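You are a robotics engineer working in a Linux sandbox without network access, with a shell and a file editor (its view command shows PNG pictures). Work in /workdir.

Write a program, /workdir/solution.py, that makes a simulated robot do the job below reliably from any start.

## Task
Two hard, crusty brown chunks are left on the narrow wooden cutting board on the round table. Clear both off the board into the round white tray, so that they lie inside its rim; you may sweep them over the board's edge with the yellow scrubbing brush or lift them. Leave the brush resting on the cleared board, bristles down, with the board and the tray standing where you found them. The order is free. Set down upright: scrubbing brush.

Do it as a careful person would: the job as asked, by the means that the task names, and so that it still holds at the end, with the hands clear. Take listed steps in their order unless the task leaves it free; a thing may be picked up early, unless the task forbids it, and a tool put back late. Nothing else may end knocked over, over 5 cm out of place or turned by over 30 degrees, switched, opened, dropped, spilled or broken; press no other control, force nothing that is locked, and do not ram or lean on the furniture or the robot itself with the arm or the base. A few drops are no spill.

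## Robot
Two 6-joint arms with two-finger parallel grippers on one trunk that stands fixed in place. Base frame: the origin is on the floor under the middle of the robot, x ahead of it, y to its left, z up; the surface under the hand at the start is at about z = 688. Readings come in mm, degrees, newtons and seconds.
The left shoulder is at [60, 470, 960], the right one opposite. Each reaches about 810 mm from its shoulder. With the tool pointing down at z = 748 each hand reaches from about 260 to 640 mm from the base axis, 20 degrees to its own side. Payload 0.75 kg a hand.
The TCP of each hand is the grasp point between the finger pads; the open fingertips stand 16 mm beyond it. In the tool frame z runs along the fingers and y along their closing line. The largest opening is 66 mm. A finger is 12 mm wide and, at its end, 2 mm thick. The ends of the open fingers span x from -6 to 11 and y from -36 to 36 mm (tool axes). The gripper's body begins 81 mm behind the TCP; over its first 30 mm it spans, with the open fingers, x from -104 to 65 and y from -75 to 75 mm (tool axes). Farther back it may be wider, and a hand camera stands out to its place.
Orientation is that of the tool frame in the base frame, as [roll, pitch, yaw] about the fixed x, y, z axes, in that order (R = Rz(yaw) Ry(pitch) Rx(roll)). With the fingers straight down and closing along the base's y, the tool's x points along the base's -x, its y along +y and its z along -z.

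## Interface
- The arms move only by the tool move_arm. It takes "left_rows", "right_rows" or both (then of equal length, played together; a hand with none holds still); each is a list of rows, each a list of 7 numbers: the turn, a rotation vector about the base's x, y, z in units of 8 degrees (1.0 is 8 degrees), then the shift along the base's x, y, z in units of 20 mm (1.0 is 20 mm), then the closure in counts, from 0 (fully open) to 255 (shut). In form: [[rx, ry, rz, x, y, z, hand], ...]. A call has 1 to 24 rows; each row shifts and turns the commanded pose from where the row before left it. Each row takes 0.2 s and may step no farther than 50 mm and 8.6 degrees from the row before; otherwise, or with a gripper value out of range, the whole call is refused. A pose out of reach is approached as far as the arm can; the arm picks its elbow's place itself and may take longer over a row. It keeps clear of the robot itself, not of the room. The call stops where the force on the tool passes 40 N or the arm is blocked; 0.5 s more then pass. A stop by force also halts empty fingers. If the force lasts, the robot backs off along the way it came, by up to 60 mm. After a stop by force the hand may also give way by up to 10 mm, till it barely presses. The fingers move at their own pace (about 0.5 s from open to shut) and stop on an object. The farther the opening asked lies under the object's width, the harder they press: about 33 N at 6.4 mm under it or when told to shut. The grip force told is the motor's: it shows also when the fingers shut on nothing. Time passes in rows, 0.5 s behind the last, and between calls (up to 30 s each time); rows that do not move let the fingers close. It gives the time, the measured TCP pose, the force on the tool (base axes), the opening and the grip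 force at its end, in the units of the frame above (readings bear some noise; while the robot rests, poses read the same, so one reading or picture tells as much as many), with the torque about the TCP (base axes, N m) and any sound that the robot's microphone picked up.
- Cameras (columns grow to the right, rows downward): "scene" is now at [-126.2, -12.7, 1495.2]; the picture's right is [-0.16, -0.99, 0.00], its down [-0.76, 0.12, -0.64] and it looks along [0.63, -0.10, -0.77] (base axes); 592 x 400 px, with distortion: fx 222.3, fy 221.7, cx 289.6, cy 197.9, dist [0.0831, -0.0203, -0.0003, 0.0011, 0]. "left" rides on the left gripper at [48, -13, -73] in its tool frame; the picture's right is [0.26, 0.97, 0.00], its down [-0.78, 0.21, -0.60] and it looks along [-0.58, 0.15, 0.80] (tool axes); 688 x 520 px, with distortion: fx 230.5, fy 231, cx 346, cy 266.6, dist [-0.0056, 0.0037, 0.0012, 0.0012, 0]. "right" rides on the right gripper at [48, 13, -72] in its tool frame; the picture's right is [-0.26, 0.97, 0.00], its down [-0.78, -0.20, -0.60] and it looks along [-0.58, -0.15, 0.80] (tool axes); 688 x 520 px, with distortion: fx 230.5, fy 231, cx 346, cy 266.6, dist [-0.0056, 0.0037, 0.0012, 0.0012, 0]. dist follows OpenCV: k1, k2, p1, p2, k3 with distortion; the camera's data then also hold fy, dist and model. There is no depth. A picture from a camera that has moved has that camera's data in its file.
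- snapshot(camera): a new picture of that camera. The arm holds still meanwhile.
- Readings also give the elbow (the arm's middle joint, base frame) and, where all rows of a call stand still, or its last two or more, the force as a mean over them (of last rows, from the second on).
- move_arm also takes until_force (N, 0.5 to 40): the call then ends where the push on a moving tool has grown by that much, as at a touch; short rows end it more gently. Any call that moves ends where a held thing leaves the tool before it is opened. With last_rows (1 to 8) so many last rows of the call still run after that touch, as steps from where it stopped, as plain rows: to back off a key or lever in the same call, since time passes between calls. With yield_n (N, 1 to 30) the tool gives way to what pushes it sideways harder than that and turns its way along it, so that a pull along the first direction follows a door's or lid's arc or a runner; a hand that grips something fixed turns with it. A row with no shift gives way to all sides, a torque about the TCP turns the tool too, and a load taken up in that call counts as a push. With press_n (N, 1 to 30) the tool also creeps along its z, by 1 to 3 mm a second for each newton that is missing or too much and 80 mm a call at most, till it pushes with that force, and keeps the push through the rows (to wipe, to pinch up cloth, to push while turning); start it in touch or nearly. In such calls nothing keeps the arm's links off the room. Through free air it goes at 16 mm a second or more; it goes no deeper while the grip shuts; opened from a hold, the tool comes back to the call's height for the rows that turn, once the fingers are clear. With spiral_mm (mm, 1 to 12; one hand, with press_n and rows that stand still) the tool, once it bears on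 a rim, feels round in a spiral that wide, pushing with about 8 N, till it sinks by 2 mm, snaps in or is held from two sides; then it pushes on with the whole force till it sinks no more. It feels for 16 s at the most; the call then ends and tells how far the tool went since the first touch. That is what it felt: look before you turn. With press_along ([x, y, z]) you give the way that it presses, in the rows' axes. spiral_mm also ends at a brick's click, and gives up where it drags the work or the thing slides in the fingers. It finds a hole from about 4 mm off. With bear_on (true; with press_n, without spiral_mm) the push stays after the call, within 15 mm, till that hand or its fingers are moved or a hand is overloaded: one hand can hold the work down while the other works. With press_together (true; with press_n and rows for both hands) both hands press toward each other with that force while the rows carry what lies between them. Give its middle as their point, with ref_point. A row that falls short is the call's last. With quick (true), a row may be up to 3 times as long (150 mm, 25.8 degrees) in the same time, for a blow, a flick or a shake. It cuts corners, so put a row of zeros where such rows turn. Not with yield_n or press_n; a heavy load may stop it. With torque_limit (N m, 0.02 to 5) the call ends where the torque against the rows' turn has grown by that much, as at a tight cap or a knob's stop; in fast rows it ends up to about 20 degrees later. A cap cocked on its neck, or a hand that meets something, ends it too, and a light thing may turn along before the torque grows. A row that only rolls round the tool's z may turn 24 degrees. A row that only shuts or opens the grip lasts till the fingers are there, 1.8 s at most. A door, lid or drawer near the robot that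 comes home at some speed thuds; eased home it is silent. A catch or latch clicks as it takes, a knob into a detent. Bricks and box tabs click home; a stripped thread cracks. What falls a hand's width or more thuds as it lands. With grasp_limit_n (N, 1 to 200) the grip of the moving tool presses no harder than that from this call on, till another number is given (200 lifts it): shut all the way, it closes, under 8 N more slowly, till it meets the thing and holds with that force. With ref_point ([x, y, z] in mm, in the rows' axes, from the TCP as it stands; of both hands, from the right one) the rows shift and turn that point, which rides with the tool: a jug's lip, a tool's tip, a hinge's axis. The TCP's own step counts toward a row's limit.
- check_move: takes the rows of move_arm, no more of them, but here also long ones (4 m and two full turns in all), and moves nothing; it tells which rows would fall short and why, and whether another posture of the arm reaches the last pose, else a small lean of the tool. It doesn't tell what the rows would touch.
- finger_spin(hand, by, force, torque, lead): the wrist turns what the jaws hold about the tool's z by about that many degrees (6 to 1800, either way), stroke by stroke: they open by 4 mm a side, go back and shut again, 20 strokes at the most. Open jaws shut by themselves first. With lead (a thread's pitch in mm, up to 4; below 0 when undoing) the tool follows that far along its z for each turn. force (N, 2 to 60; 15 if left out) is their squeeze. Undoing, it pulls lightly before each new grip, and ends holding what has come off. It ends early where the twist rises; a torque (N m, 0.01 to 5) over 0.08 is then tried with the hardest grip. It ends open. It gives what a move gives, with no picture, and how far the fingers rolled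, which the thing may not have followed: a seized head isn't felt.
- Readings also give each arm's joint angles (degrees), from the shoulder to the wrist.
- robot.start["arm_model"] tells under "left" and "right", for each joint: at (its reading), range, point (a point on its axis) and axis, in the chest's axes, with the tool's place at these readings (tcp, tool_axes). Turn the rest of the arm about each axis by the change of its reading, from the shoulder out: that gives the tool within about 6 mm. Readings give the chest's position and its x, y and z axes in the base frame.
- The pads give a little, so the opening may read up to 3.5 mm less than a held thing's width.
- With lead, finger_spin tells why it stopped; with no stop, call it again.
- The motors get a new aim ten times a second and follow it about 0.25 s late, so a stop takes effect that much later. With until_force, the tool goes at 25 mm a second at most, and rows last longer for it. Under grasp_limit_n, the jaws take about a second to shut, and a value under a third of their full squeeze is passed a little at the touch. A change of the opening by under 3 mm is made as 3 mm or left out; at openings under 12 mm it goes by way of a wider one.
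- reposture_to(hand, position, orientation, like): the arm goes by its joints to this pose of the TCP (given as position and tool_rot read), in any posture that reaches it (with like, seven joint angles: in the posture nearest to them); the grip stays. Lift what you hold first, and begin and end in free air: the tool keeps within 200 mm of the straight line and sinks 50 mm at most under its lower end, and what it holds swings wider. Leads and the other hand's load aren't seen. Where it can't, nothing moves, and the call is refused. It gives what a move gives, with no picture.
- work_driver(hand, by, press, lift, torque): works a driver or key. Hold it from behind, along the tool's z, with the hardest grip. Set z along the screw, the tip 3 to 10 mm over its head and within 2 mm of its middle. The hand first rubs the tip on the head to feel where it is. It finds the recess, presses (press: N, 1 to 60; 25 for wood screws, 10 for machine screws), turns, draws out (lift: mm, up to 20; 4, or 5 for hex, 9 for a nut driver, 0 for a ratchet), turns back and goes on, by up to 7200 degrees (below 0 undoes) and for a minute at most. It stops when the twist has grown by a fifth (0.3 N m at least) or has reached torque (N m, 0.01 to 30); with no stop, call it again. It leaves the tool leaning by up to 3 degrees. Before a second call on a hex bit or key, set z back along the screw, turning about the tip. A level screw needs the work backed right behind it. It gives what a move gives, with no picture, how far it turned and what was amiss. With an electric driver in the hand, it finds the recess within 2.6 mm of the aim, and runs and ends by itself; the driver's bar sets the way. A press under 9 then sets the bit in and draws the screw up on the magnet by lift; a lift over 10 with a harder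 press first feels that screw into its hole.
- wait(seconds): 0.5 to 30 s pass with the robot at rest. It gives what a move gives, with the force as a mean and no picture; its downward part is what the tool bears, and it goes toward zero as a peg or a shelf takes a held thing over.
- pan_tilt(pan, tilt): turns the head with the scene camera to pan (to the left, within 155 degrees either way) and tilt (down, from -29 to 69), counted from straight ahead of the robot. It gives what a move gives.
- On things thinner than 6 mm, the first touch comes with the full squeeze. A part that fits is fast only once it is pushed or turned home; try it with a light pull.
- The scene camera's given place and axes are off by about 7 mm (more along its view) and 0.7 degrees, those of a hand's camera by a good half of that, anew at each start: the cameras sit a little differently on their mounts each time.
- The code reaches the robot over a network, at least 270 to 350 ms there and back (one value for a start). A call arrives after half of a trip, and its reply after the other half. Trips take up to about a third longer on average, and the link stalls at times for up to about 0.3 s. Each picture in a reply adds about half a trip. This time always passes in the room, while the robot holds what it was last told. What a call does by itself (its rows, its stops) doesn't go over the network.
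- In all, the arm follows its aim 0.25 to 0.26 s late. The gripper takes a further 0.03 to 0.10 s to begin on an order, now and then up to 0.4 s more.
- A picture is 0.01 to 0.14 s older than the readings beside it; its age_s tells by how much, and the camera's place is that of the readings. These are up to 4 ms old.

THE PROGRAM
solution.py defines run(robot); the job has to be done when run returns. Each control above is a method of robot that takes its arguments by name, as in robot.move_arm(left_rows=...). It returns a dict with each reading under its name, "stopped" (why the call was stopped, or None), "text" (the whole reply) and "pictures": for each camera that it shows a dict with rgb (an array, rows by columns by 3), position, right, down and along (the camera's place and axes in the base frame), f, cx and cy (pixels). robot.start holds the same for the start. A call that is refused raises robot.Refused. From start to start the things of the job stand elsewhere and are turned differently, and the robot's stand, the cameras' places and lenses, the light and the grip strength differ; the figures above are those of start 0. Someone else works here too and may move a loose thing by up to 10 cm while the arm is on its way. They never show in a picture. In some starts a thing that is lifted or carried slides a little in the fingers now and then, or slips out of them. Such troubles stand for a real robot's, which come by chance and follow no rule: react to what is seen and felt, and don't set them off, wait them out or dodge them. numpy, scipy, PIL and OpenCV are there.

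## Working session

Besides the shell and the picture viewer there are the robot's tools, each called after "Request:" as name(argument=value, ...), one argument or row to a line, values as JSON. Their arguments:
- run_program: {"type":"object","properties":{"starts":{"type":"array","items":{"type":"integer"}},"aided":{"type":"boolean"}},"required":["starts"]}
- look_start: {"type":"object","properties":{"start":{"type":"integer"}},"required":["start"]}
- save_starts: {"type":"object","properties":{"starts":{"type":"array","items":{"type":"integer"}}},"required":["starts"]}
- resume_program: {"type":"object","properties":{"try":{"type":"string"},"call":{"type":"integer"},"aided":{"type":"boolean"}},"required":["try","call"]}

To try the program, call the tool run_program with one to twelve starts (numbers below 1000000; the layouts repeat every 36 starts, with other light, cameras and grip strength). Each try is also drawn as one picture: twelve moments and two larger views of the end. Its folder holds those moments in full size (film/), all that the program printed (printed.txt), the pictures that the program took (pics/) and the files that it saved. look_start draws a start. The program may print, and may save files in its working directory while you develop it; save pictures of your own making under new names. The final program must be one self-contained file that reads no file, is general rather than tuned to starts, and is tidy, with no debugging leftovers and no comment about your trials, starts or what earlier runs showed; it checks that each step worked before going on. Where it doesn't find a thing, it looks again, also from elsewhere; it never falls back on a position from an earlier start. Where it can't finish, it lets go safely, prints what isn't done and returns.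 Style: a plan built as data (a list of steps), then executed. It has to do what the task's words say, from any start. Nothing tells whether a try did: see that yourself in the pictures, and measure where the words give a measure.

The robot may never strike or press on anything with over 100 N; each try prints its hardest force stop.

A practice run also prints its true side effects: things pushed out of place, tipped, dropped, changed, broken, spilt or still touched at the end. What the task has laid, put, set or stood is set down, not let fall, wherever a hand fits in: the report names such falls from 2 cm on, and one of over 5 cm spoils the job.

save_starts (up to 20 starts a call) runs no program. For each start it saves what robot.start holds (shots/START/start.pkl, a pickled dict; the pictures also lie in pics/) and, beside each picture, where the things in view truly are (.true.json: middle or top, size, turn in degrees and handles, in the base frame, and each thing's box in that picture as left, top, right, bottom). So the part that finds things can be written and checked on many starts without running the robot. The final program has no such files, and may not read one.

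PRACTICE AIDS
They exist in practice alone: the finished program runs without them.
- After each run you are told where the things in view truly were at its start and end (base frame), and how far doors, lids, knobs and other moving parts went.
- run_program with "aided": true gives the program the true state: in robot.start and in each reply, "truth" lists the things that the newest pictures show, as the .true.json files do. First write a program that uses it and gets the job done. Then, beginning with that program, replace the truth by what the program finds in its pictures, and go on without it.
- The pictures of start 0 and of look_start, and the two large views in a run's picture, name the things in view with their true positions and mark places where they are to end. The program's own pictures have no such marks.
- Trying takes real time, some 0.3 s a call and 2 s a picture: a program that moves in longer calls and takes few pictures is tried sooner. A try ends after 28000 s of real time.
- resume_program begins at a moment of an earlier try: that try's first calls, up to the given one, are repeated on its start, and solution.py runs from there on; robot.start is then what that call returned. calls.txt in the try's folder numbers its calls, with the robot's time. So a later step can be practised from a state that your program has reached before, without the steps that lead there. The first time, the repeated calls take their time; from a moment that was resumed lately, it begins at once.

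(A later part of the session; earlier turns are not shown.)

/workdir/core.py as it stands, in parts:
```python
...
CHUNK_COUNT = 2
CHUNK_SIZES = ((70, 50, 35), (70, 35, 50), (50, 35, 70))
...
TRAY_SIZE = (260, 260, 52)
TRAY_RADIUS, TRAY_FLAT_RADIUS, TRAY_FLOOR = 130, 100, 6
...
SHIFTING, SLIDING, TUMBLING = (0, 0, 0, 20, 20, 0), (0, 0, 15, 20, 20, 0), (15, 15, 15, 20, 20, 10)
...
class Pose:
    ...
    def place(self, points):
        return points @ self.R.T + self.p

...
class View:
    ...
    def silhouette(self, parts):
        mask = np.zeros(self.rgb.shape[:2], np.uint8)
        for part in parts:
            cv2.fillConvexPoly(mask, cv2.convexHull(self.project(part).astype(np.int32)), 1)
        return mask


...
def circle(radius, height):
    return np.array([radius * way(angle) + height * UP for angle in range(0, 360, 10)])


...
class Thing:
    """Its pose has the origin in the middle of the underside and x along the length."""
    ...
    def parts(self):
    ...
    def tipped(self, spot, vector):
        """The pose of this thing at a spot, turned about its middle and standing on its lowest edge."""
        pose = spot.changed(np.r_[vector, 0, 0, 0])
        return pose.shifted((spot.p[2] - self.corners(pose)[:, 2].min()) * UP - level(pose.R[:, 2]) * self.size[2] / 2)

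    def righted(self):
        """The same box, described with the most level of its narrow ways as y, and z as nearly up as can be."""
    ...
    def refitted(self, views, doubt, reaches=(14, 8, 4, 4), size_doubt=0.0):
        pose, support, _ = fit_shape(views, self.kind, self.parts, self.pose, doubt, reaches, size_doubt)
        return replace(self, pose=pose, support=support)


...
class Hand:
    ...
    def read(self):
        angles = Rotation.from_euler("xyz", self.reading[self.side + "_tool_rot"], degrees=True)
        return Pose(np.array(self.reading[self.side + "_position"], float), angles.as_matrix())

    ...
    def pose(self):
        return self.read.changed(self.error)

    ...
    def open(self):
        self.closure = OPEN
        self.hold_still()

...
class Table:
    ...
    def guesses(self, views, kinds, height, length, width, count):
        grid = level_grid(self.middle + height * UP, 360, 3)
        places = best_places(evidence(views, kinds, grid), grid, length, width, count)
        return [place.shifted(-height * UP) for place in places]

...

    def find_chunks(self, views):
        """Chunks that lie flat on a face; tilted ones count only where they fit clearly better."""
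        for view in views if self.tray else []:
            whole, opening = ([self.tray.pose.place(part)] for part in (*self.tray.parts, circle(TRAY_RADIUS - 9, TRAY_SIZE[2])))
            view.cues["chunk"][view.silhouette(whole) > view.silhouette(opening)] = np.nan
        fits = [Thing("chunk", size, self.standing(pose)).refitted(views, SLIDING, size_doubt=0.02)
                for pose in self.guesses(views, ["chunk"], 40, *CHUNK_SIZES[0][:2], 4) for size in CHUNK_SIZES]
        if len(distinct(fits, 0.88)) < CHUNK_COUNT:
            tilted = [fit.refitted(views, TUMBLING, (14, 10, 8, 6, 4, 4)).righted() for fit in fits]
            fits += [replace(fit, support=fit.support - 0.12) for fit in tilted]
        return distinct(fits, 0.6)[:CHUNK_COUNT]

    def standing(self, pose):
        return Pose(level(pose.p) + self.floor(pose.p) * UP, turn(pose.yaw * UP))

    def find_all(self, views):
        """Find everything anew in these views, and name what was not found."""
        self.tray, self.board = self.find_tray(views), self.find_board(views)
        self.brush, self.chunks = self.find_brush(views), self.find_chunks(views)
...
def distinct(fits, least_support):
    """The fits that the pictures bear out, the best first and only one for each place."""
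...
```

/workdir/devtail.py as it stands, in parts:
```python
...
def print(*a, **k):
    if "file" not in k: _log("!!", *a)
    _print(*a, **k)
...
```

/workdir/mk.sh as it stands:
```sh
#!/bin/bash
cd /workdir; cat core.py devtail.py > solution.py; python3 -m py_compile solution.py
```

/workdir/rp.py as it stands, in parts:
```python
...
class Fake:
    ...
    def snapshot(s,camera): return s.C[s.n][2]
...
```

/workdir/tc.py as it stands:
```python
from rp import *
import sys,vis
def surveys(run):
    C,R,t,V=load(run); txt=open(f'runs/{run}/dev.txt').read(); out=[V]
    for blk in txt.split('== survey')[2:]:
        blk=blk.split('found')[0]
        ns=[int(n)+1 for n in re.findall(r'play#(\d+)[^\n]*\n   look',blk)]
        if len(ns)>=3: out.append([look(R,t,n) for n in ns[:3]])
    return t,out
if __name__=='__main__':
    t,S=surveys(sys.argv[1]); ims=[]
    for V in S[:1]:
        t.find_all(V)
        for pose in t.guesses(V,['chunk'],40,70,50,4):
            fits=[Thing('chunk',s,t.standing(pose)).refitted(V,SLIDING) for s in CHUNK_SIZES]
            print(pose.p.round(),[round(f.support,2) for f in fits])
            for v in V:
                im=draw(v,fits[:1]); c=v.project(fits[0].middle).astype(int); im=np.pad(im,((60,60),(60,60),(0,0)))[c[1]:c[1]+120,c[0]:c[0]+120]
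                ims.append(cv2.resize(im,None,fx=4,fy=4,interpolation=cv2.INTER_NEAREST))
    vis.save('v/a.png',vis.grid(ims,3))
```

```bash
cd /workdir && for s in 1 3 4 25; do echo "#### $s"; grep -E "== (choose|carry|set_down)|Trouble|DROP|  grip |^      chunk|left the tool" runs/019_start$s/dev.txt | cut -c1-150; done
```

```text
#### 1
      chunk(70, 50, 35) p[ 373.7 -108.5  711. ] yaw 43.9 tilt 0 s 0.98
      chunk(70, 50, 35) p[289.3 -23.2 711. ] yaw 44.6 tilt 0 s 0.94 []
== choose ('chunk',) 
   grip [ 0.  0. 27.] [ 0.34  0.   -0.94] tilt 20 goal [468.  25. 707.] 54 slack 195 51
   play#33 6 t54.9 true[ 378.7 -102.6  811.5] lag[0. 0. 0.] Fz-0.7 gap33.2/0.0 stopped in row 1 (right hand): the held thing left the tool; the comman
!! Trouble in carry: the right arm was stopped (stopped in row 1 (right hand): the held thing left the tool; the commanded pose is now the measured on
      chunk(70, 50, 35) p[ 382.  -101.3  711. ] yaw 50.0 tilt 0 s 0.96
      chunk(70, 50, 35) p[290.3 -22.7 711. ] yaw 45.6 tilt 0 s 0.94 []
== choose ('chunk',) 
   grip [ 0.  0. 27.] [ 0.34  0.   -0.94] tilt 20 goal [468.  25. 707.] 54 slack 185 51
DROP 45
!! Trouble in carry: dropped
      chunk(70, 50, 35) p[293.4 -21.4 711. ] yaw 47.0 tilt 0 s 0.96
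      chunk(70, 50, 35) p[407.  -61.8 732.8] yaw 43.7 tilt 44 s 0.82 []
== choose ('chunk',) 
   grip [ 0.  0. 27.] [ 0.42  0.   -0.91] tilt 25 goal [408.  79. 704.] 54 slack 183 41
DROP 73
!! Trouble in carry: dropped
      chunk(50, 35, 70) p[311.   -6.2 711. ] yaw 125.8 tilt 0 s 0.99
      chunk(70, 50, 35) p[407.1 -62.  732.9] yaw 44.3 tilt 43 s 0.80 []
== choose ('chunk',) 
   grip [ 0.  0. 62.] [ 0.5   0.   -0.87] tilt 30 goal [409.  79. 704.] 54 slack 116 57
== carry  chunk(50, 35, 70) p[311.5  -6.7 711. ] yaw 130.5 tilt 0 s 0.99
   play#124 6 t209.6 true[311.3  -5.4 834.8] lag[0. 0. 0.] Fz0.9 gap17.8/0.0 stopped in row 6 (right hand): the held thing left the tool; the commande
!! Trouble in carry: the right arm was stopped (stopped in row 6 (right hand): the held thing left the tool; the commanded pose is now the measured on
      chunk(50, 35, 70) p[305.4  -1.4 711. ] yaw 130.3 tilt 0 s 0.93
      chunk(70, 50, 35) p[406.9 -61.7 732.7] yaw 43.7 tilt 44 s 0.82 []
== choose ('chunk',) 
   grip [ 0.  0. 62.] [ 0.5   0.   -0.87] tilt 30 goal [408.  79. 704.] 54 slack 108 57
== carry  chunk(50, 35, 70) p[305.2  -1.7 711. ] yaw 135.5 tilt 0 s 0.93
== set_down  chunk(50, 35, 70) p[305.2  -1.7 711. ] yaw 135.5 tilt 0 s 0.93
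      chunk(50, 35, 70) p[404.2  82.9 704. ] yaw 52.9 tilt 0 s 1.00
      chunk(70, 50, 35) p[402.9 -68.5 722.3] yaw 40.7 tilt 13 s 0.65 []
#### 3
      chunk(70, 50, 35) p[331.9 -62.7 708.5] yaw 45.5 tilt 0 s 0.95
      chunk(70, 50, 35) p[ 417.6 -146.3  708.5] yaw 45.7 tilt 0 s 0.95 []
== choose ('chunk',) 
   grip [ 0.  0. 27.] [ 0.5   0.   -0.87] tilt 30 goal [449.  46. 702.] 49 slack 199 44
DROP 51
!! Trouble in carry: dropped
      chunk(70, 50, 35) p[ 417.7 -146.4  708.5] yaw 45.2 tilt 0 s 0.96
      chunk(35, 50, 70) p[337.9 -35.8 715.1] yaw 28.4 tilt 38 s 0.81 []
== choose ('chunk',) 
   grip [ 0.  0. 27.] [ 0.42  0.   -0.91] tilt 25 goal [503. -14. 702.] 49 slack 195 40
DROP 26
!! Trouble in carry: dropped
      chunk(70, 50, 35) p[ 434.  -126.3  708.5] yaw 67.4 tilt 0 s 0.96 ['a chunk']
      chunk(70, 50, 35) p[ 433.9 -125.5  708.5] yaw 67.3 tilt 0 s 0.96 ['a chunk']
!! Trouble in survey: not found: a chunk
      chunk(70, 50, 35) p[ 434.1 -126.4  708.5] yaw 67.2 tilt 0 s 0.97
      chunk(35, 50, 70) p[338.4 -36.  716.6] yaw 28.9 tilt 37 s 0.83 []
== choose ('chunk',) 
   grip [ 0.  0. 27.] [ 0.42  0.   -0.91] tilt 25 goal [504. -13. 702.] 49 slack 160 40
== carry  chunk(70, 50, 35) p[ 434.4 -125.3  708.5] yaw 66.6 tilt 0 s 0.97
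== set_down  chunk(70, 50, 35) p[ 434.4 -125.3  708.5] yaw 66.6 tilt 0 s 0.97
      chunk(70, 50, 35) p[505.5 -12.5 701.5] yaw 49.2 tilt 0 s 1.00 ['a chunk']
      chunk(70, 50, 35) p[505.8 -12.6 701.5] yaw 49.8 tilt 0 s 1.00
      chunk(35, 50, 70) p[337.3 -37.3 716.7] yaw 28.8 tilt 40 s 0.79 []
== choose ('chunk',) 
   grip [-12.08951266   0.          49.68493698] [ 0.7   0.   -0.71] tilt 44 goal [463.  61. 702.] 49 slack 85 81
== carry  chunk(35, 50, 70) p[337.9 -37.3 716.7] yaw 29.8 tilt 40 s 0.79
   play#153 6 t257.8 true[359.9 -25.1 836. ] lag[0. 0. 0.] Fz-0.5 gap33.5/0.1 stopped in row 6 (right hand): the held thing left the tool; the command
!! Trouble in carry: the right arm was stopped (stopped in row 6 (right hand): the held thing left the tool; the commanded pose is now the measured on
      chunk(70, 50, 35) p[505.7 -12.4 701.5] yaw 49.5 tilt 0 s 1.00
      chunk(35, 50, 70) p[336.5 -29.6 716. ] yaw 28.3 tilt 35 s 0.83 []
== choose ('chunk',) 
   grip [-11.80276031   0.          52.19562472] [ 0.7   0.   -0.71] tilt 44 goal [463.  62. 702.] 49 slack 100 79
== carry  chunk(35, 50, 70) p[337.1 -30.1 716. ] yaw 32.2 tilt 35 s 0.83
   play#183 6 t306.3 true[359.2 -21.5 841.9] lag[0. 0. 0.] Fz-1.3 gap30.0/0.0 stopped in row 6 (right hand): the held thing left the tool; the command
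!! Trouble in carry: the right arm was stopped (stopped in row 6 (right hand): the held thing left the tool; the commanded pose is now the measured on
#### 4
      chunk(70, 50, 35) p[358.9 -94.3 713.8] yaw 44.5 tilt 0 s 0.96
      chunk(70, 50, 35) p[ 443.2 -179.3  713.8] yaw 43.7 tilt 0 s 0.96 []
== choose ('chunk',) 
   grip [ 0.  0. 27.] [ 0.34  0.   -0.94] tilt 20 goal [471.   9. 710.] 46 slack 196 62
DROP 34
!! Trouble in carry: dropped
      chunk(70, 50, 35) p[ 441.6 -179.6  713.8] yaw 44.6 tilt 0 s 0.97
      chunk(70, 50, 35) p[386.8 -73.2 724.7] yaw 73.5 tilt 16 s 0.84 []
== choose ('chunk',) 
   grip [ 0.  0. 27.] [ 0.34  0.   -0.94] tilt 20 goal [530. -47. 710.] 46 slack 195 61
DROP 77
!! Trouble in carry: dropped
      chunk(70, 50, 35) p[387.4 -73.  725.6] yaw 74.3 tilt 17 s 0.82
      chunk(50, 35, 70) p[ 496.  -136.9  707.7] yaw 172.5 tilt 22 s 0.73 []
== choose ('chunk',) 
   grip [ 1.60192935  0.         26.59468571] [ 0.17  0.   -0.98] tilt 10 goal [475.  12. 716.] 46 slack 179 62
!! Trouble in take: the chunk is no longer where it was
      chunk(70, 35, 50) p[374.9 -71.9 713.8] yaw 63.3 tilt 0 s 0.96
      chunk(50, 35, 70) p[ 496.  -137.1  707.9] yaw 173.0 tilt 21 s 0.78 []
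== choose ('chunk',) 
   grip [ 0.  0. 42.] [ 0.42  0.   -0.91] tilt 25 goal [473.   9. 707.] 46 slack 185 60
== carry  chunk(70, 35, 50) p[373.  -70.7 713.8] yaw 67.0 tilt 0 s 0.96
== set_down  chunk(70, 35, 50) p[373.  -70.7 713.8] yaw 67.0 tilt 0 s 0.96
      chunk(70, 35, 50) p[476.5  12.8 706.8] yaw 42.8 tilt 0 s 1.00
      chunk(50, 35, 70) p[ 496.2 -137.1  708.3] yaw 173.7 tilt 21 s 0.74 []
== choose ('chunk',) 
   grip [ 8.82743993  0.         58.05343167] [-0.66  0.   -0.76] tilt 41 goal [551. -25. 707.] -134 slack 102 82
== carry  chunk(50, 35, 70) p[ 497.3 -136.2  708.3] yaw 177.2 tilt 21 s 0.74
!! Trouble in carry: the chunk is not in the grip
      chunk(70, 35, 50) p[472.4   2.  706.8] yaw 55.8 tilt 0 s 1.00
      chunk(35, 50, 70) p[ 493.4 -151.7  706.9] yaw 83.3 tilt 20 s 0.82 []
#### 25
      chunk(70, 50, 35) p[ 340.3 -139.   712.3] yaw 45.1 tilt 0 s 0.99
      chunk(70, 50, 35) p[255.4 -54.5 712.3] yaw 45.7 tilt 0 s 0.97 []
== choose ('chunk',) 
   grip [ 0.  0. 27.] [ 0.34  0.   -0.94] tilt 20 goal [434.  -5. 708.] 55 slack 236 92
   play#31 6 t50.5 true[ 346.6 -132.1  815.8] lag[0. 0. 0.] Fz-0.4 gap30.1/0.0 stopped in row 6 (right hand): the held thing left the tool; the comman
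!! Trouble in carry: the right arm was stopped (stopped in row 6 (right hand): the held thing left the tool; the commanded pose is now the measured on
      chunk(70, 50, 35) p[256.1 -53.9 712.3] yaw 46.3 tilt 0 s 0.97
      chunk(70, 50, 35) p[ 346.4 -130.9  712.3] yaw 41.1 tilt 0 s 0.96 []
== choose ('chunk',) 
   grip [ 0.  0. 27.] [ 0.26  0.   -0.97] tilt 15 goal [370.  42. 711.] 55 slack 193 93
DROP 53
!! Trouble in carry: dropped
      chunk(70, 50, 35) p[ 346.5 -130.7  712.3] yaw 41.2 tilt 0 s 0.95
      chunk(70, 35, 50) p[253.6  19.6 706.6] yaw 85.9 tilt 18 s 0.77 []
== choose ('chunk',) 
   grip [ 0.  0. 27.] [ 0.34  0.   -0.94] tilt 20 goal [441.   5. 711.] 55 slack 225 98
   play#95 6 t147.8 true[ 352.4 -126.2  810.3] lag[0. 0. 0.] Fz-1.6 gap18.8/0.0 stopped in row 6 (right hand): the held thing left the tool; the comma
!! Trouble in carry: the right arm was stopped (stopped in row 6 (right hand): the held thing left the tool; the commanded pose is now the measured on
      chunk(70, 50, 35) p[ 348.6 -130.   712.3] yaw 41.3 tilt 0 s 0.95
      chunk(70, 35, 50) p[253.7  21.2 706.8] yaw 84.9 tilt 15 s 0.78 []
== choose ('chunk',) 
   grip [ 0.  0. 27.] [ 0.34  0.   -0.94] tilt 20 goal [441.   5. 711.] 55 slack 223 98
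== carry  chunk(70, 50, 35) p[ 349.1 -130.3  712.3] yaw 41.3 tilt 0 s 0.95
== set_down  chunk(70, 50, 35) p[ 349.1 -130.3  712.3] yaw 41.3 tilt 0 s 0.95
      chunk(70, 50, 35) p[441.5   4.3 705.3] yaw 54.8 tilt 0 s 1.00
      chunk(70, 35, 50) p[254.   19.8 706.6] yaw 85.4 tilt 18 s 0.75 []
== choose ('chunk',) 
   grip [-15.90906989   0.          37.20129444] [ 0.58  0.   -0.81] tilt 36 goal [385.  65. 705.] 55 slack 142 108
== carry  chunk(70, 35, 50) p[254.1  19.4 706.6] yaw 83.9 tilt 18 s 0.75
== set_down  chunk(70, 35, 50) p[254.1  19.4 706.6] yaw 83.9 tilt 18 s 0.75
      chunk(70, 50, 35) p[447.   14.2 705.3] yaw 58.8 tilt 0 s 1.00
      chunk(70, 35, 50) p[378.8  69.1 705.3] yaw 60.0 tilt 0 s 1.00 []
```

```bash
cd /workdir && grep -v "look err" runs/019_start3/dev.txt | sed -n '/grip \[-12.08/,/Trouble/p' | cut -c1-170;  grep -v "look err" runs/019_start4/dev.txt | sed -n '/grip \[ 8.82/,/Trouble/p' | cut -c1-170; cat dv.py
```

```text
   grip [-12.08951266   0.          49.68493698] [ 0.7   0.   -0.71] tilt 44 goal [463.  61. 702.] 49 slack 85 81
== approach  chunk(35, 50, 70) p[337.3 -37.3 716.7] yaw 28.8 tilt 40 s 0.79
   play#135 7 t231.9 true[351.4 -36.2 889.4] lag[-2.4 -1.7  4.2] Fz5.6 gap65.5/0.0  off [-0.  0.  1. -5. -3. -3.]
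   play#136 2 t233.2 true[356.5 -34.  868.3] lag[-2.8 -2.1  5.1] Fz5.9 gap65.5/0.1  off [-0.  0. -0. -0. -0.  1.]
   refit chunk(35, 50, 70) p[336.8 -37.1 716.7] yaw 30.7 tilt 40 s 0.96 [-0.  -0.   1.9 -0.5  0.2  0. ]
   play#138 5 t236.2 true[359.8 -29.3 819.8] lag[-0.8 -2.1  4.2] Fz5.2 gap65.5/0.1  off [-0. -0. -0.  2. -0. -1.]
   refit chunk(35, 50, 70) p[336.9 -37.2 716.7] yaw 30.5 tilt 40 s 0.93 [ 0.  -0.  -0.2  0.1 -0.2  0. ]
   play#140 3 t238.7 true[358.3 -28.9 805.2] lag[-0.5 -1.4  4.8] Fz5.8 gap65.5/0.0  off [ 0. -0.  0.  0.  1.  1.]
   refit chunk(35, 50, 70) p[337.  -37.2 716.7] yaw 30.3 tilt 40 s 0.93 [ 0.   0.  -0.3  0.1  0.   0. ]
   play#142 2 t241.0 true[358.3 -29.4 796.9] lag[-0.4 -1.2  4.1] Fz5.4 gap65.5/0.2  off [ 0. -0.  0.  0.  0. -1.]
== take  chunk(35, 50, 70) p[337.  -37.2 716.7] yaw 30.3 tilt 40 s 0.79
   play#143 2 t242.3 true[357.8 -30.1 792.2] lag[-0.7 -1.6  4.4] Fz5.1 gap65.5/0.0  off [ 0. -0.  0. -0. -0.  0.]
   play#144 2 t243.5 true[356.5 -31.8 784.2] lag[-2.4 -3.8  1.4] Fz2.5 gap65.5/0.0  off [-1.  0. -0. -2. -2. -3.]
   play#145 2 t244.7 true[357.8 -30.7 779.4] lag[-2.7 -4.8  1.6] Fz5.3 gap65.5/0.1  off [-0.  0. -0. -0. -1.  0.]
   play#146 2 t246.0 true[359.2 -28.3 776. ] lag[-1.6 -3.4  3.2] Fz4.6 gap65.5/0.1  off [ 0. -0. -0.  1.  1.  2.]
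   play#147 2 t247.2 true[359.6 -27.8 772.9] lag[-0.2 -1.6  5.1] Fz5.0 gap65.5/0.2  off [ 0. -0. -0.  1.  2.  2.]
   play#148 2 t248.5 true[358.1 -30.2 766.2] lag[-0.2 -2.1  3.4] Fz3.3 gap65.5/0.1  off [ 0. -0. -0. -0. -1. -2.]
   play#149 2 t249.7 true[357.  -30.9 762.1] lag[-1.4 -3.4  2.9] Fz5.2 gap65.5/0.1  off [-0.  0.  0. -1. -1. -1.]
   refit chunk(35, 50, 70) p[337.9 -37.3 716.7] yaw 29.8 tilt 40 s 0.80 [ 0.   0.  -0.4  0.8 -0.1  0. ]
   play#151 3 t253.6 true[356.7 -30.1 760.4] lag[-2.1 -2.6  1.4] Fz5.8 gap49.5/4.2  
   play#152 3 t255.0 true[356.9 -29.6 760.3] lag[-1.9 -2.1  1.3] Fz6.6 gap48.4/8.8  
== carry  chunk(35, 50, 70) p[337.9 -37.3 716.7] yaw 29.8 tilt 40 s 0.79
   play#153 6 t257.8 true[359.9 -25.1 836. ] lag[0. 0. 0.] Fz-0.5 gap33.5/0.1 stopped in row 6 (right hand): the held thing left the tool; the commanded pose is now the m
!! Trouble in carry: the right arm was stopped (stopped in row 6 (right hand): the held thing left the tool; the commanded pose is now the measured one)
   grip [ 8.82743993  0.         58.05343167] [-0.66  0.   -0.76] tilt 41 goal [551. -25. 707.] -134 slack 102 82
== approach  chunk(50, 35, 70) p[ 496.2 -137.1  708.3] yaw 173.7 tilt 21 s 0.74
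   play#145 6 t241.0 true[ 495.4 -144.7  893.7] lag[-4.6 -4.3 -2.7] Fz-1.9 gap66.0/0.1  off [-1. -0. -0. -1. -5.  0.]
   play#146 2 t242.2 true[ 499.6 -138.2  875.3] lag[-1.4 -2.7  4. ] Fz6.8 gap66.0/0.1  off [ 0. -1.  0.  3.  2.  7.]
   refit chunk(50, 35, 70) p[ 496.2 -137.1  708.3] yaw 173.6 tilt 21 s 0.97 [ 0.   0.  -0.1  0.  -0.   0. ]
   play#148 6 t245.4 true[ 507.8 -138.1  823.5] lag[-2.  -0.4  3.8] Fz5.1 gap66.0/0.1  off [-0.  0.  0. -1.  2. -0.]
   refit chunk(50, 35, 70) p[ 496.1 -137.   708.3] yaw 173.8 tilt 21 s 0.96 [ 0.  -0.   0.2 -0.1  0.2  0. ]
   play#150 3 t248.2 true[ 508.6 -140.8  805.9] lag[-1.8 -1.   2. ] Fz4.7 gap66.0/0.0  off [ 0. -0. -0.  0. -1. -2.]
   refit chunk(50, 35, 70) p[ 496.3 -137.   708.3] yaw 173.6 tilt 21 s 0.92 [-0.  -0.  -0.3  0.2 -0.1  0. ]
   play#152 2 t250.5 true[ 507.6 -140.5  800.6] lag[-2.6 -1.2  1.9] Fz5.0 gap66.0/0.0  off [-0.  0.  0. -1. -0. -0.]
== take  chunk(50, 35, 70) p[ 496.3 -137.   708.3] yaw 173.6 tilt 21 s 0.74
   play#153 2 t251.7 true[ 506.9 -141.1  792.4] lag[-4.2 -2.  -1.3] Fz4.3 gap66.0/0.1  off [-0.  1.  0. -2. -1. -3.]
   play#154 2 t252.9 true[ 511.4 -139.4  790.7] lag[-1.3 -1.1  2. ] Fz4.8 gap66.0/0.2  off [ 1. -1. -0.  3.  1.  3.]
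   play#155 2 t254.2 true[ 509.6 -140.7  784.6] lag[-0.1 -1.5  0.9] Fz3.3 gap66.0/0.0  off [-0. -0. -0.  1. -0. -1.]
   play#156 2 t255.4 true[ 508.3 -140.6  781.1] lag[-0.3 -1.9  2.4] Fz4.8 gap66.0/0.1  off [-0. -0.  0. -0. -0.  2.]
   play#157 2 t256.7 true[ 508.2 -140.2  777. ] lag[-0.6 -1.8  3.3] Fz4.5 gap66.0/0.1  off [ 0.  0.  0. -0.  0.  1.]
   play#158 2 t257.9 true[ 507.5 -140.5  770.9] lag[-1.6 -2.   2.2] Fz5.3 gap66.0/0.0  off [ 0.  0.  0. -1. -0. -1.]
   play#159 2 t259.2 true[ 507.  -142.   763.1] lag[-3.  -3.7 -0.6] Fz7.2 gap66.0/0.0  off [-0.  0. -0. -1. -2. -3.]
   refit chunk(50, 35, 70) p[ 497.3 -136.2  708.3] yaw 177.2 tilt 21 s 0.89 [ 0.  -0.   3.7  1.   0.8  0. ]
   play#161 3 t266.4 true[ 506.2 -138.4  762.9] lag[-4.  -0.8 -1.2] Fz5.2 gap39.3/3.6  
   play#162 3 t267.9 true[ 506.2 -138.4  762.9] lag[-4.  -0.8 -1.2] Fz4.1 gap38.4/9.1  
== carry  chunk(50, 35, 70) p[ 497.3 -136.2  708.3] yaw 177.2 tilt 21 s 0.74
   play#163 7 t270.6 true[ 508.7 -138.   844.7] lag[ -7.9  -5.8 -25.4] Fz-7.5 gap21.4/0.1  off [-0.  0.  0.  3.  0. -2.]
!! Trouble in carry: the chunk is not in the grip
# usage: dv.py run call call ...  -> montage of the pictures of these calls
import sys,pickle,vis,cv2,numpy as np
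C=pickle.load(open(f'runs/{sys.argv[1]}/calls.pkl','rb'))
ims=[]
for a in sys.argv[2:]:
    for p in C[int(a)][2]['pictures'].values():
        im=p['rgb'].copy(); cv2.putText(im,a,(5,20),0,0.7,(0,255,255),2); ims.append(im)
vis.save('v/a.png',cv2.resize(vis.grid(ims,3),None,fx=0.8,fy=0.8,interpolation=cv2.INTER_AREA))
```

```bash
cd /workdir && cat > solution.py <<'EOF'
def run(robot):
    for i in range(9):
        r = robot.move_arm(right_rows=[[0,0,0,0,0,0.6,255]])
        print(r["clock"], r["right_finger_gap"], r["right_grasp_force"], r["stopped"], r["right_position"])
        if i in (1, 3, 5, 6, 7, 8): robot.snapshot(camera="right")
EOF
```

```text
(no output)
```

Request:
resume_program(
  try="019_start3",
  call=152,
)

```text
start 3: the program ran to its end; ended at 268 s after 15 calls; force stops 0; side effects: none; picture: runs/020_start3/film.png
truly, at the start (base frame, mm): panela block middle [410.0, -141.0, 730.0], turned -135.0 degrees; coffee tray top [495.0, 48.0, 705.0], turned -135.0 degrees; panela block middle [325.0, -56.0, 730.0], turned -135.0 degrees; scrubbing brush middle [592.0, -163.0, 741.0], turned -122.0 degrees; fruit board middle [368.0, -99.0, 706.0], turned -45.0 degrees; fabric flower bouquet middle [656.0, 112.0, 941.0], turned -134.0 degrees; round tray middle [495.0, 48.0, 726.0], turned -135.0 degrees; glass vase middle [713.0, 132.0, 800.0], turned -135.0 degrees
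truly, at the end (base frame, mm): panela block middle [500.0, -8.0, 723.0], turned -131.0 degrees; coffee tray top [496.0, 49.0, 705.0], turned -135.0 degrees; panela block middle [345.0, -25.0, 746.0], turned -153.0 degrees; scrubbing brush middle [592.0, -163.0, 741.0], turned -122.0 degrees; fruit board middle [368.0, -99.0, 706.0], turned -45.0 degrees; round tray middle [496.0, 49.0, 726.0], turned -135.0 degrees; fabric flower bouquet middle [656.0, 112.0, 941.0], turned -134.0 degrees; glass vase middle [713.0, 132.0, 800.0], turned -135.0 degrees
256.1 48.4 8.3 None [356.6, -36.1, 758.9]
257.1 48.4 8.7 None [353.5, -41.1, 759.2]
258.8 48.4 8.5 None [352.8, -41.8, 771.0]
259.8 48.4 8.7 None [352.3, -42.4, 780.6]
261.3 48.4 8.0 None [352.8, -42.2, 792.3]
262.3 48.8 0.1 None [353.5, -41.0, 807.5]
264.0 24.6 0.1 stopped in row 1 (right hand): the held thing left the tool; the commanded pose is now the measured one [354.3, -40.3, 811.1]
265.6 0.0 25.6 None [352.4, -43.1, 811.9]
267.1 0.0 26.2 None [351.7, -44.2, 818.0]
```

```bash
cd /workdir && cat rp.py; echo ------; cat tc2.py; echo -----; cat vis.py | head -40
```

```text
# offline replay helpers
import pickle,numpy as np,core,re,json,glob
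from core import *
class Fake:
    def __init__(s,C): s.C=C; s.start=C[0][2]; s.n=None
    def snapshot(s,camera): return s.C[s.n][2]
def snaps(C,cam): return [i for i,c in enumerate(C) if c[0]=='snapshot' and cam in c[2]['pictures']]
def load(run):
    C=pickle.load(open(f'runs/{run}/calls.pkl','rb')); R=Fake(C); h=Hand(R,'right'); t=Table(R,h)
    R.n=snaps(C,'scene')[0]; t.find_roughly()
    V=[View(C[i][2]['pictures']['right']) for i in snaps(C,'right')[:3]]
    t.make_map(V); return C,R,t,V
def look(R,t,n):
    R.n=n; t.hand.reading=[c[2] for c in R.C[:n] if c[0] in('move_arm','wait')][-1]; return t.look()
def draw(v,things,cue=None,reach=4):
    im=v.rgb.copy()
    if cue: im=(im*0.6).astype(np.uint8); im[...,1]+=np.uint8(np.nan_to_num(v.cues[cue])*100)
    for th in things:
        if not th: continue
        for q in outline(v,th.parts,th.pose)[1]: cv2.circle(im,tuple(q.astype(int)),1,(255,0,255),-1)
        for q in find_edges(v,th.kind,th.parts,th.pose,reach)[3]: cv2.circle(im,tuple(q.astype(int)),1,(0,255,255),-1)
    return im
------
from tc import *
from multiprocessing import Pool
def one(run):
    try: t,S=surveys(run)
    except Exception as e: return f'{run} {e}'
    o=run
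    for V in S:
        m=t.find_all(V); o+='\n    '+' '.join(f"{(c.pose.p-t.tray.pose.p).round()} y{c.pose.yaw:.0f} t{c.pose.tilt:.0f} s{c.support:.2f} {c.size[2]}" for c in t.chunks)+f' {m}'
    return o
if __name__=='__main__':
    with Pool(4) as p: print('\n'.join(p.map(one,[r[5:] for g in sys.argv[1:] for r in sorted(glob.glob('runs/'+g))])))
-----
import numpy as np, cv2, pickle, json
from scipy.spatial.transform import Rotation as Rot
def camRT(p):
    R=np.array([p['right'],p['down'],p['along']],float); u,s,v=np.linalg.svd(R); return u@v,np.array(p['position'],float)
def K(p): return np.array([[p['f'],0,p['cx']],[0,p['fy'],p['cy']],[0,0,1.]])
def proj(p,P,RT=None):
    R,t=RT or camRT(p); Q=(np.asarray(P,float)-t)@R.T
    Q[:,2]=np.maximum(Q[:,2],5)
    return cv2.projectPoints(Q,np.zeros(3),np.zeros(3),K(p),np.array(p['dist'],float))[0][:,0]
def box(c,size,yaw):
    a=np.radians(yaw);R=np.array([[np.cos(a),-np.sin(a),0],[np.sin(a),np.cos(a),0],[0,0,1]])
    V=np.array([[x,y,z] for x in(-.5,.5) for y in(-.5,.5) for z in(-.5,.5)])*size@R.T+c
    return [np.linspace(V[i],V[j],8) for i in range(8) for j in range(i) if bin(i^j).count('1')==1]
def circ(c,r,z):
    a=np.linspace(0,2*np.pi,60); return np.c_[c[0]+r*np.cos(a),c[1]+r*np.sin(a),a*0+z]
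def draw(im,p,L,col,RT=None,sc=1):
    for l in L:
        q=proj(p,l,RT); cv2.polylines(im,[np.clip(((q+.5)*sc-.5)*16,-1e6,1e6).astype(np.int32)],False,col,1,cv2.LINE_AA,4)
def truthlines(T):
    L=[]
    for t in T:
        if t['name'] in('panela block','fruit board','scrubbing brush'): L+=box(np.array(t['centre']),np.array(t['size']),t['yaw'])
        if t['name']=='round tray': L.append(circ(t['centre'],129,752))
    return L
def save(f,im): cv2.imwrite(f,im[...,::-1])
def grid(ims,cols):
    h=max(i.shape[0] for i in ims);w=max(i.shape[1] for i in ims)
    M=np.zeros((-(-len(ims)//cols)*h,cols*w,3),np.uint8)
    for k,i in enumerate(ims): M[k//cols*h:k//cols*h+i.shape[0],k%cols*w:k%cols*w+i.shape[1]]=i
    return M
```

```bash
cd /workdir && ./mk.sh; cat tc.py; nproc; time python3 tc2.py '019_*' '018_start2' | cut -c1-170
```

```text
from rp import *
import sys,vis
def surveys(run):
    C,R,t,V=load(run); txt=open(f'runs/{run}/dev.txt').read(); out=[V]
    for blk in txt.split('== survey')[2:]:
        blk=blk.split('found')[0]
        ns=[int(n)+1 for n in re.findall(r'play#(\d+)[^\n]*\n   look',blk)]
        if len(ns)>=3: out.append([look(R,t,n) for n in ns[:3]])
    return t,out
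if __name__=='__main__':
    t,S=surveys(sys.argv[1]); ims=[]
    for V in S[:1]:
        t.find_all(V)
        for pose in t.guesses(V,['chunk'],40,70,50,4):
            fits=[Thing('chunk',s,t.standing(pose)).refitted(V,SLIDING) for s in CHUNK_SIZES]
            print(pose.p.round(),[round(f.support,2) for f in fits])
            for v in V:
                im=draw(v,fits[:1]); c=v.project(fits[0].middle).astype(int); im=np.pad(im,((60,60),(60,60),(0,0)))[c[1]:c[1]+120,c[0]:c[0]+120]
                ims.append(cv2.resize(im,None,fx=4,fy=4,interpolation=cv2.INTER_NEAREST))
    vis.save('v/a.png',vis.grid(ims,3))
2
019_start0
    [ -85. -190.   13.] y45 t0 s0.98 35 [-170. -105.   13.] y44 t0 s0.97 35 []
    [ -63. -166.   13.] y30 t0 s0.98 35 [-166. -104.   13.] y47 t0 s0.95 35 []
    [ 15. -47.   6.] y54 t0 s1.00 35 [-166. -104.   13.] y47 t0 s0.96 35 []
    [ 15. -47.   6.] y54 t0 s1.00 35 [-113.  -53.   49.] y73 t3 s0.87 35 []
    [ 15. -47.   6.] y54 t0 s1.00 35 [-52.  -0.   6.] y54 t0 s0.98 35 []
019_start1
    [ -85. -190.   13.] y44 t0 s0.98 35 [-170. -104.   13.] y45 t0 s0.94 35 []
    [ -77. -183.   13.] y50 t0 s0.97 35 [-169. -104.   13.] y46 t0 s0.94 35 []
    [-166. -103.   13.] y47 t0 s0.96 35 [ -53. -143.   35.] y44 t44 s0.82 35 []
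    [-149.  -88.   13.] y126 t0 s0.99 70 [ -53. -143.   35.] y44 t43 s0.81 35 []
    [-154.  -83.   13.] y130 t0 s0.93 70 [ -53. -143.   35.] y44 t44 s0.82 35 []
    [-55.   1.   6.] y53 t0 s1.00 70 [ -57. -151.   13.] y37 t0 s0.63 35 []
019_start21
    [ -83. -190.   13.] y45 t0 s0.99 35 [-169. -107.   13.] y45 t0 s0.96 35 []
    [-169. -107.   13.] y45 t0 s0.93 35 [ -44. -120.   49.] y63 t7 s0.74 35 []
    [-172.   -0.    0.] y83 t0 s0.90 50 [ -43. -119.   47.] y62 t1 s0.72 35 []
    [-52.   1.   6.] y46 t0 s0.98 50 [ -42. -114.   47.] y60 t18 s0.75 35 []
    [  4. -54.   6.] y47 t0 s1.00 35 [-52.   2.   6.] y46 t0 s1.00 50 []
019_start25
    [ -84. -190.   13.] y45 t0 s0.99 35 [-169. -106.   13.] y46 t0 s0.97 35 []
    [-169. -105.   13.] y46 t0 s0.97 35 [ -79. -182.   13.] y41 t0 s0.96 35 []
    [ -79. -182.   13.] y41 t0 s0.95 35 [-171.  -32.    7.] y86 t18 s0.75 50 []
    [ -76. -182.   13.] y41 t0 s0.95 35 [-171.  -30.    8.] y85 t15 s0.78 50 []
    [ 16. -47.   6.] y55 t0 s1.00 35 [-171.  -32.    7.] y85 t18 s0.75 50 []
    [ 21. -47.   6.] y59 t0 s1.00 35 [-47.   8.   6.] y60 t0 s1.00 50 []
019_start3
    [-168. -107.   13.] y46 t0 s0.95 35 [ -83. -191.   13.] y46 t0 s0.95 35 []
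    [ -83. -191.   13.] y45 t0 s0.96 35 [-162.  -80.   20.] y29 t38 s0.83 70 []
    [ -67. -171.   13.] y67 t0 s0.96 35 ['a chunk']
    [ -67. -171.   13.] y67 t0 s0.97 35 [-162.  -81.   21.] y29 t37 s0.83 70 []
    [  5. -57.   6.] y49 t0 s1.00 35 [-162.  -81.   21.] y28 t38 s0.85 70 []
    [  5. -57.   6.] y50 t0 s1.00 35 [-164.  -74.   21.] y28 t35 s0.83 70 []
019_start4
    [-169. -105.   13.] y44 t0 s0.96 35 [ -85. -190.   13.] y44 t0 s0.96 35 []
    [ -88. -190.   13.] y45 t0 s0.97 35 [-143.  -83.   24.] y74 t16 s0.84 35 []
    [-142.  -84.   25.] y74 t17 s0.82 35 [ -34. -148.    7.] y172 t22 s0.73 70 []
    [-156.  -83.   13.] y63 t0 s0.96 50 [ -35. -149.    7.] y173 t21 s0.78 70 []
    [-55.   1.   6.] y43 t0 s1.00 50 [ -35. -148.    8.] y174 t21 s0.74 70 []
    [-56.  -3.   6.] y56 t0 s1.00 50 [ -35. -157.    6.] y83 t20 s0.82 70 []
018_start2
    [ -85. -190.   13.] y44 t0 s0.98 35 [-170. -104.   13.] y43 t0 s0.94 35 []
    [-170. -105.   13.] y44 t0 s0.95 35 [ -86. -190.   13.] y45 t0 s0.93 35 []
    [-170. -105.   13.] y45 t0 s0.97 35 [ -86. -190.   13.] y45 t0 s0.94 35 []
    [-170. -105.   13.] y45 t0 s0.97 35 [ -86. -190.   13.] y45 t0 s0.95 35 []
    [-60.  -6.   6.] y55 t0 s0.99 35 [ -85. -190.   13.] y45 t0 s0.94 35 []
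    [-60.  -7.   6.] y55 t0 s0.99 35 [ -74. -166.   19.] y48 t37 s0.83 70 []
    [-61.  -7.   6.] y55 t0 s0.99 35 [ -75. -166.   20.] y50 t38 s0.80 70 []
    [-61.  -6.   6.] y55 t0 s1.00 35 [ -75. -166.   20.] y51 t38 s0.79 70 []
    [-61.  -7.   6.] y56 t0 s1.00 35 [ -77. -166.   20.] y53 t41 s0.78 70 []
    [-61.  -7.   6.] y55 t0 s0.99 35 [ -77. -167.   21.] y53 t42 s0.82 70 []
    [-61.  -6.   6.] y55 t0 s1.00 35 [ -77. -166.   21.] y53 t41 s0.80 70 []
    [-61.  -7.   6.] y55 t0 s0.99 35 [ -77. -166.   21.] y54 t40 s0.82 70 []
    [-61.  -6.   6.] y55 t0 s0.99 35 [ -76. -166.   21.] y52 t40 s0.77 70 []
    [-61.  -6.   6.] y55 t0 s0.97 35 [ -76. -166.   20.] y52 t39 s0.78 70 []
    [-60.  -7.   6.] y55 t0 s1.00 35 [ -76. -166.   20.] y50 t39 s0.79 70 []
real	2m22.516s
user	3m40.985s
sys	0m17.304s
```

```bash
cd /workdir && python3 - <<'EOF'
s = open('core.py').read()
old = s[s.index('    def find_chunks(self, views):'):s.index('    def standing(self, pose):')]
new = '''    def find_chunks(self, views):
        """Chunks that lie flat on a face; tilted ones count only where they fit clearly better."""
        for view in views if self.tray else []:
            whole = view.silhouette([self.tray.pose.place(self.tray.parts[0])])
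            opening = view.silhouette([self.tray.pose.place(circle(TRAY_RADIUS - 9, TRAY_SIZE[2]))])
            view.cues["chunk"][whole > opening] = np.nan
        spots = [self.standing(pose) for pose in self.guesses(views, ["chunk"], 40, *CHUNK_SIZES[0][:2], 4)]
        fits = [Thing("chunk", size, spot).refitted(views, SLIDING, size_doubt=0.02)
                for spot in spots for size in CHUNK_SIZES]
        if len(distinct(fits, 0.88)) < CHUNK_COUNT:
            lying = Thing("chunk", CHUNK_SIZES[0], None)
            leaning = [replace(lying, pose=lying.tipped(spot, tip * spot.R[:, 1])) for spot in spots for tip in (-45, 45)]
            tilted = [guess.refitted(views, TUMBLING, (14, 10, 8, 6, 4, 4)) for guess in fits + leaning]
            tilted += [fit.refitted(views, TUMBLING, (8, 6, 4, 4)) for fit in distinct(tilted, 0.5)]
            fits += [replace(fit.righted(), support=fit.support - 0.12) for fit in tilted]
        return distinct(fits, 0.6)[:CHUNK_COUNT]

'''
s = s.replace(old, new)
open('core.py','w').write(s)
EOF
time python3 tc2.py '019_start[134]' '019_start2[15]' | cut -c1-170
```

```text
019_start1
    [ -85. -190.   13.] y44 t0 s0.98 35 [-170. -104.   13.] y45 t0 s0.94 35 []
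    [ -77. -183.   13.] y50 t0 s0.97 35 [-169. -104.   13.] y46 t0 s0.94 35 []
    [-166. -103.   13.] y47 t0 s0.96 35 [ -79. -169.   23.] y44 t42 s0.84 70 []
    [-149.  -88.   13.] y126 t0 s0.99 70 [ -79. -169.   23.] y43 t42 s0.82 70 []
    [-154.  -83.   13.] y130 t0 s0.93 70 [ -79. -169.   22.] y44 t43 s0.82 70 []
    [-55.   1.   6.] y53 t0 s1.00 70 [ -79. -169.   22.] y45 t44 s0.86 70 []
019_start3
    [-168. -107.   13.] y46 t0 s0.95 35 [ -83. -191.   13.] y46 t0 s0.95 35 []
    [ -83. -191.   13.] y45 t0 s0.96 35 [-164.  -82.   23.] y28 t45 s0.85 70 []
    [ -67. -171.   13.] y67 t0 s0.96 35 [-143.  -82.   15.] y111 t12 s0.70 70 []
    [ -67. -171.   13.] y67 t0 s0.97 35 [-164.  -82.   24.] y31 t44 s0.85 70 []
    [  5. -57.   6.] y49 t0 s1.00 35 [-162.  -81.   21.] y28 t38 s0.85 70 []
    [  5. -57.   6.] y50 t0 s1.00 35 [-164.  -74.   21.] y28 t35 s0.83 70 []
019_start4
    [-169. -105.   13.] y44 t0 s0.96 35 [ -85. -190.   13.] y44 t0 s0.96 35 []
    [ -88. -190.   13.] y45 t0 s0.97 35 [-141.  -79.   27.] y74 t24 s0.84 35 []
    [-142.  -84.   26.] y74 t18 s0.84 35 [ -34. -148.    7.] y173 t22 s0.73 70 []
    [-156.  -83.   13.] y63 t0 s0.96 50 [ -35. -149.    7.] y173 t21 s0.78 70 []
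    [-55.   1.   6.] y43 t0 s1.00 50 [ -35. -148.    8.] y174 t21 s0.74 70 []
    [-56.  -3.   6.] y56 t0 s1.00 50 [ -35. -157.    6.] y83 t20 s0.82 70 []
019_start21
    [ -83. -190.   13.] y45 t0 s0.99 35 [-169. -107.   13.] y45 t0 s0.96 35 []
    [-169. -107.   13.] y45 t0 s0.93 35 [ -44. -121.   49.] y63 t8 s0.76 35 []
    [-172.   -0.    0.] y83 t0 s0.90 50 [ -44. -119.   48.] y62 t7 s0.79 35 []
    [-52.   1.   6.] y46 t0 s0.98 50 [ -42. -114.   47.] y60 t18 s0.77 35 []
    [  4. -54.   6.] y47 t0 s1.00 35 [-52.   2.   6.] y46 t0 s1.00 50 []
019_start25
    [ -84. -190.   13.] y45 t0 s0.99 35 [-169. -106.   13.] y46 t0 s0.97 35 []
    [-169. -105.   13.] y46 t0 s0.97 35 [ -79. -182.   13.] y41 t0 s0.96 35 []
    [ -79. -182.   13.] y41 t0 s0.95 35 [-171.  -32.    7.] y86 t18 s0.75 50 []
    [ -76. -182.   13.] y41 t0 s0.95 35 [-171.  -30.    8.] y85 t15 s0.78 50 []
    [ 16. -47.   6.] y55 t0 s1.00 35 [-171.  -32.    7.] y85 t18 s0.75 50 []
    [ 21. -47.   6.] y59 t0 s1.00 35 [-47.   8.   6.] y60 t0 s1.00 50 []
real	1m43.057s
user	2m41.538s
sys	0m9.800s
```

```bash
cd /workdir && grep -v "look err" runs/019_start25/dev.txt | sed -n '/grip \[-15.9/,/== survey/p' | cut -c1-170; grep "  tray" runs/019_start25/dev.txt runs/019_start4/dev.txt
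```

```text
   grip [-15.90906989   0.          37.20129444] [ 0.58  0.   -0.81] tilt 36 goal [385.  65. 705.] 55 slack 142 108
== approach  chunk(70, 35, 50) p[254.   19.8 706.6] yaw 85.4 tilt 18 s 0.75
   play#145 10 t230.9 true[262.5  -6.  881.1] lag[ 2.4 -2.7  0.1] Fz1.5 gap65.6/0.1  off [ 1.  0. -1.  0. -8.  7.]
   play#146 3 t232.4 true[261.9   1.3 846.3] lag[ 2.3 -2.5  0.3] Fz2.8 gap65.6/0.1  off [-0.  0.  0. -0. -0. -3.]
   refit chunk(70, 35, 50) p[253.5  19.3 706.6] yaw 86.3 tilt 18 s 0.81 [ 0.   0.   0.9 -0.5 -0.5  0. ]
   play#148 5 t235.4 true[258.   12.9 801.1] lag[ 2.1 -2.7  0.1] Fz3.9 gap65.6/0.1  off [-0. -0. -0. -1. -1. -3.]
   refit chunk(70, 35, 50) p[253.7  19.3 706.6] yaw 86.4 tilt 18 s 0.90 [-0.   0.   0.1  0.2 -0.   0. ]
   play#150 3 t238.0 true[257.8  13.8 787.4] lag[ 1.3 -1.9  1.1] Fz4.9 gap65.6/0.2  off [-0.  0.  0. -1.  0. -1.]
   refit chunk(70, 35, 50) p[253.8  19.2 706.6] yaw 86.4 tilt 18 s 0.89 [ 0.  -0.   0.   0.1 -0.1  0. ]
   play#152 2 t240.4 true[258.   14.  779.3] lag[ 0.6 -0.9  0.8] Fz5.1 gap65.6/0.0  off [-0.  0.  0. -1.  1. -2.]
== take  chunk(70, 35, 50) p[253.8  19.2 706.6] yaw 86.4 tilt 18 s 0.75
   play#153 2 t241.7 true[259.   15.4 773.6] lag[1.3 2.1 3.4] Fz5.5 gap65.6/0.2  off [ 0. -0.  0.  0.  2. -1.]
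   play#154 2 t243.0 true[259.7  13.4 766.3] lag[2.5 2.8 3.7] Fz4.0 gap65.6/0.1  off [-0. -0. -0.  1. -0. -2.]
   play#155 2 t244.2 true[259.6  13.1 759.1] lag[3.7 3.5 4.7] Fz4.3 gap65.6/0.0  off [-0. -0. -0.  1. -0. -2.]
   play#156 2 t245.4 true[258.4  13.1 755.4] lag[3.7 3.9 8.3] Fz9.3 gap65.3/0.1  off [ 0. -0.  0. -1. -0.  1.]
   play#157 2 t246.6 true[254.8  12.7 749.3] lag[-0.4  3.1  7.2] Fz10.9 gap64.9/0.0  off [-0.  1.  0. -4. -1. -1.]
   play#158 2 t247.8 true[256.3  12.6 745.9] lag[-3.   2.2  6.8] Fz12.7 gap64.8/0.2  off [-0.  0.  0. -3. -1. -0.]
   refit chunk(70, 35, 50) p[254.1  19.4 706.6] yaw 83.9 tilt 18 s 0.81 [ 0.  -0.  -2.5  0.3  0.1  0. ]
   play#160 3 t252.3 true[260.3  10.5 740.3] lag[1.1 0.2 1.3] Fz4.3 gap34.2/4.2  
   play#161 3 t253.8 true[261.3  11.2 740.3] lag[2.1 0.9 1.3] Fz2.4 gap33.5/7.7  
== carry  chunk(70, 35, 50) p[254.1  19.4 706.6] yaw 83.9 tilt 18 s 0.75
   play#162 7 t256.0 true[259.4  10.7 817. ] lag[  0.2  -6.4 -25.1] Fz-10.3 gap33.5/8.1  off [ -1.   1.  -0.   1.  -1. -10.]
   play#163 2 t257.3 true[258.8  15.9 832.7] lag[  1.1  -2.2 -19.8] Fz-6.2 gap33.5/7.9  off [ 1. -0.  0.  1.  4.  5.]
   play#164 6 t259.3 true[311.1  26.  809.6] lag[-2.3 -1.5 -3.5] Fz2.5 gap33.5/8.1  off [ -2.   1.   0.  -6.  -5. -11.]
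   play#165 2 t260.6 true[317.8  31.7 814.9] lag[ -3.9  -4.2 -24. ] Fz-7.5 gap33.5/7.5  off [-0. -0.  0.  1.  1. -6.]
   play#166 6 t262.6 true[374.4  48.2 802.5] lag[-2.2 -1.4 -4.9] Fz3.2 gap33.4/9.3  off [ -1.   1.  -0.  -2.  -3. -10.]
   play#167 2 t263.8 true[377.2  51.  804.9] lag[ -3.2  -5.4 -27.8] Fz-8.7 gap33.4/9.4  off [-0. -0.  0.  1. -0. -8.]
== set_down  chunk(70, 35, 50) p[254.1  19.4 706.6] yaw 83.9 tilt 18 s 0.75
   play#169 6 t266.8 true[377.5  52.8 757.3] lag[2.  2.5 1.6] Fz3.8 gap33.4/9.5  off [-0. -0. -0.  1.  1. -3.]
   play#170 2 t268.0 true[375.2  49.8 745.1] lag[2.2 2.8 0.9] Fz3.9 gap33.4/9.0  off [-1.  0. -0. -1. -2. -7.]
   play#171 2 t269.2 true[373.8  47.8 732.1] lag[1.4 1.6 0.9] Fz6.0 gap33.2/8.6  off [-1.  0.  0. -2. -4. -8.]
   play#172 2 t270.5 true[376.   51.  728.5] lag[2.4 3.1 8. ] Fz13.9 gap33.4/8.7  off [ 0.  0. -0. -0. -0.  1.]
   play#173 2 t271.8 true[376.9  51.9 725.8] lag[ 3.2  3.6 10.3] Fz15.0 gap33.4/8.7  off [ 0. -0. -0.  1.  1.  2.]
   play#174 2 t273.0 true[377.2  52.2 725.4] lag[ 4.4  4.5 14.9] Fz22.7 gap33.1/8.6  off [ 0. -0. -0.  1.  1.  5.]
   play#175 3 t274.6 true[380.2  53.2 726. ] lag[ 7.4  5.5 15.5] Fz18.2 gap65.8/0.1  
   play#176 6 t276.6 true[380.5  55.4 762.9] lag[  1.1  -3.2 -23.5] Fz-10.0 gap66.0/0.0  off [-0.  0.  0.  0.  2. -8.]
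   play#177 4 t278.3 true[352.3  14.4 840.4] lag[  4.2   2.2 -18.4] Fz-6.5 gap66.0/0.0  off [ 0. -1.  0.  3.  5.  5.]
== survey  
runs/019_start25/dev.txt:      tray(260, 260, 52) p[424.6  51.2 699.3] yaw 0.0 tilt 0 s 0.96
runs/019_start25/dev.txt:      tray(260, 260, 52) p[425.   51.4 699.3] yaw 0.0 tilt 0 s 0.97
runs/019_start25/dev.txt:      tray(260, 260, 52) p[425.   51.4 699.3] yaw 0.0 tilt 0 s 0.97
runs/019_start25/dev.txt:      tray(260, 260, 52) p[425.   51.5 699.3] yaw 0.0 tilt 0 s 0.95
runs/019_start25/dev.txt:      tray(260, 260, 52) p[425.   51.5 699.3] yaw 0.0 tilt 0 s 0.97
runs/019_start25/dev.txt:      tray(260, 260, 52) p[425.5  61.6 699.3] yaw 0.0 tilt 0 s 0.97
runs/019_start4/dev.txt:      tray(260, 260, 52) p[528.4  10.4 700.8] yaw 0.0 tilt 0 s 0.91
runs/019_start4/dev.txt:      tray(260, 260, 52) p[529.4  10.1 700.8] yaw 0.0 tilt 0 s 0.93
runs/019_start4/dev.txt:      tray(260, 260, 52) p[529.6  10.8 700.8] yaw 0.0 tilt 0 s 0.85
runs/019_start4/dev.txt:      tray(260, 260, 52) p[531.3  11.5 700.8] yaw 0.0 tilt 0 s 0.87
runs/019_start4/dev.txt:      tray(260, 260, 52) p[531.2  11.4 700.8] yaw 0.0 tilt 0 s 0.86
runs/019_start4/dev.txt:      tray(260, 260, 52) p[528.2   5.1 700.8] yaw 0.0 tilt 0 s 0.86
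```

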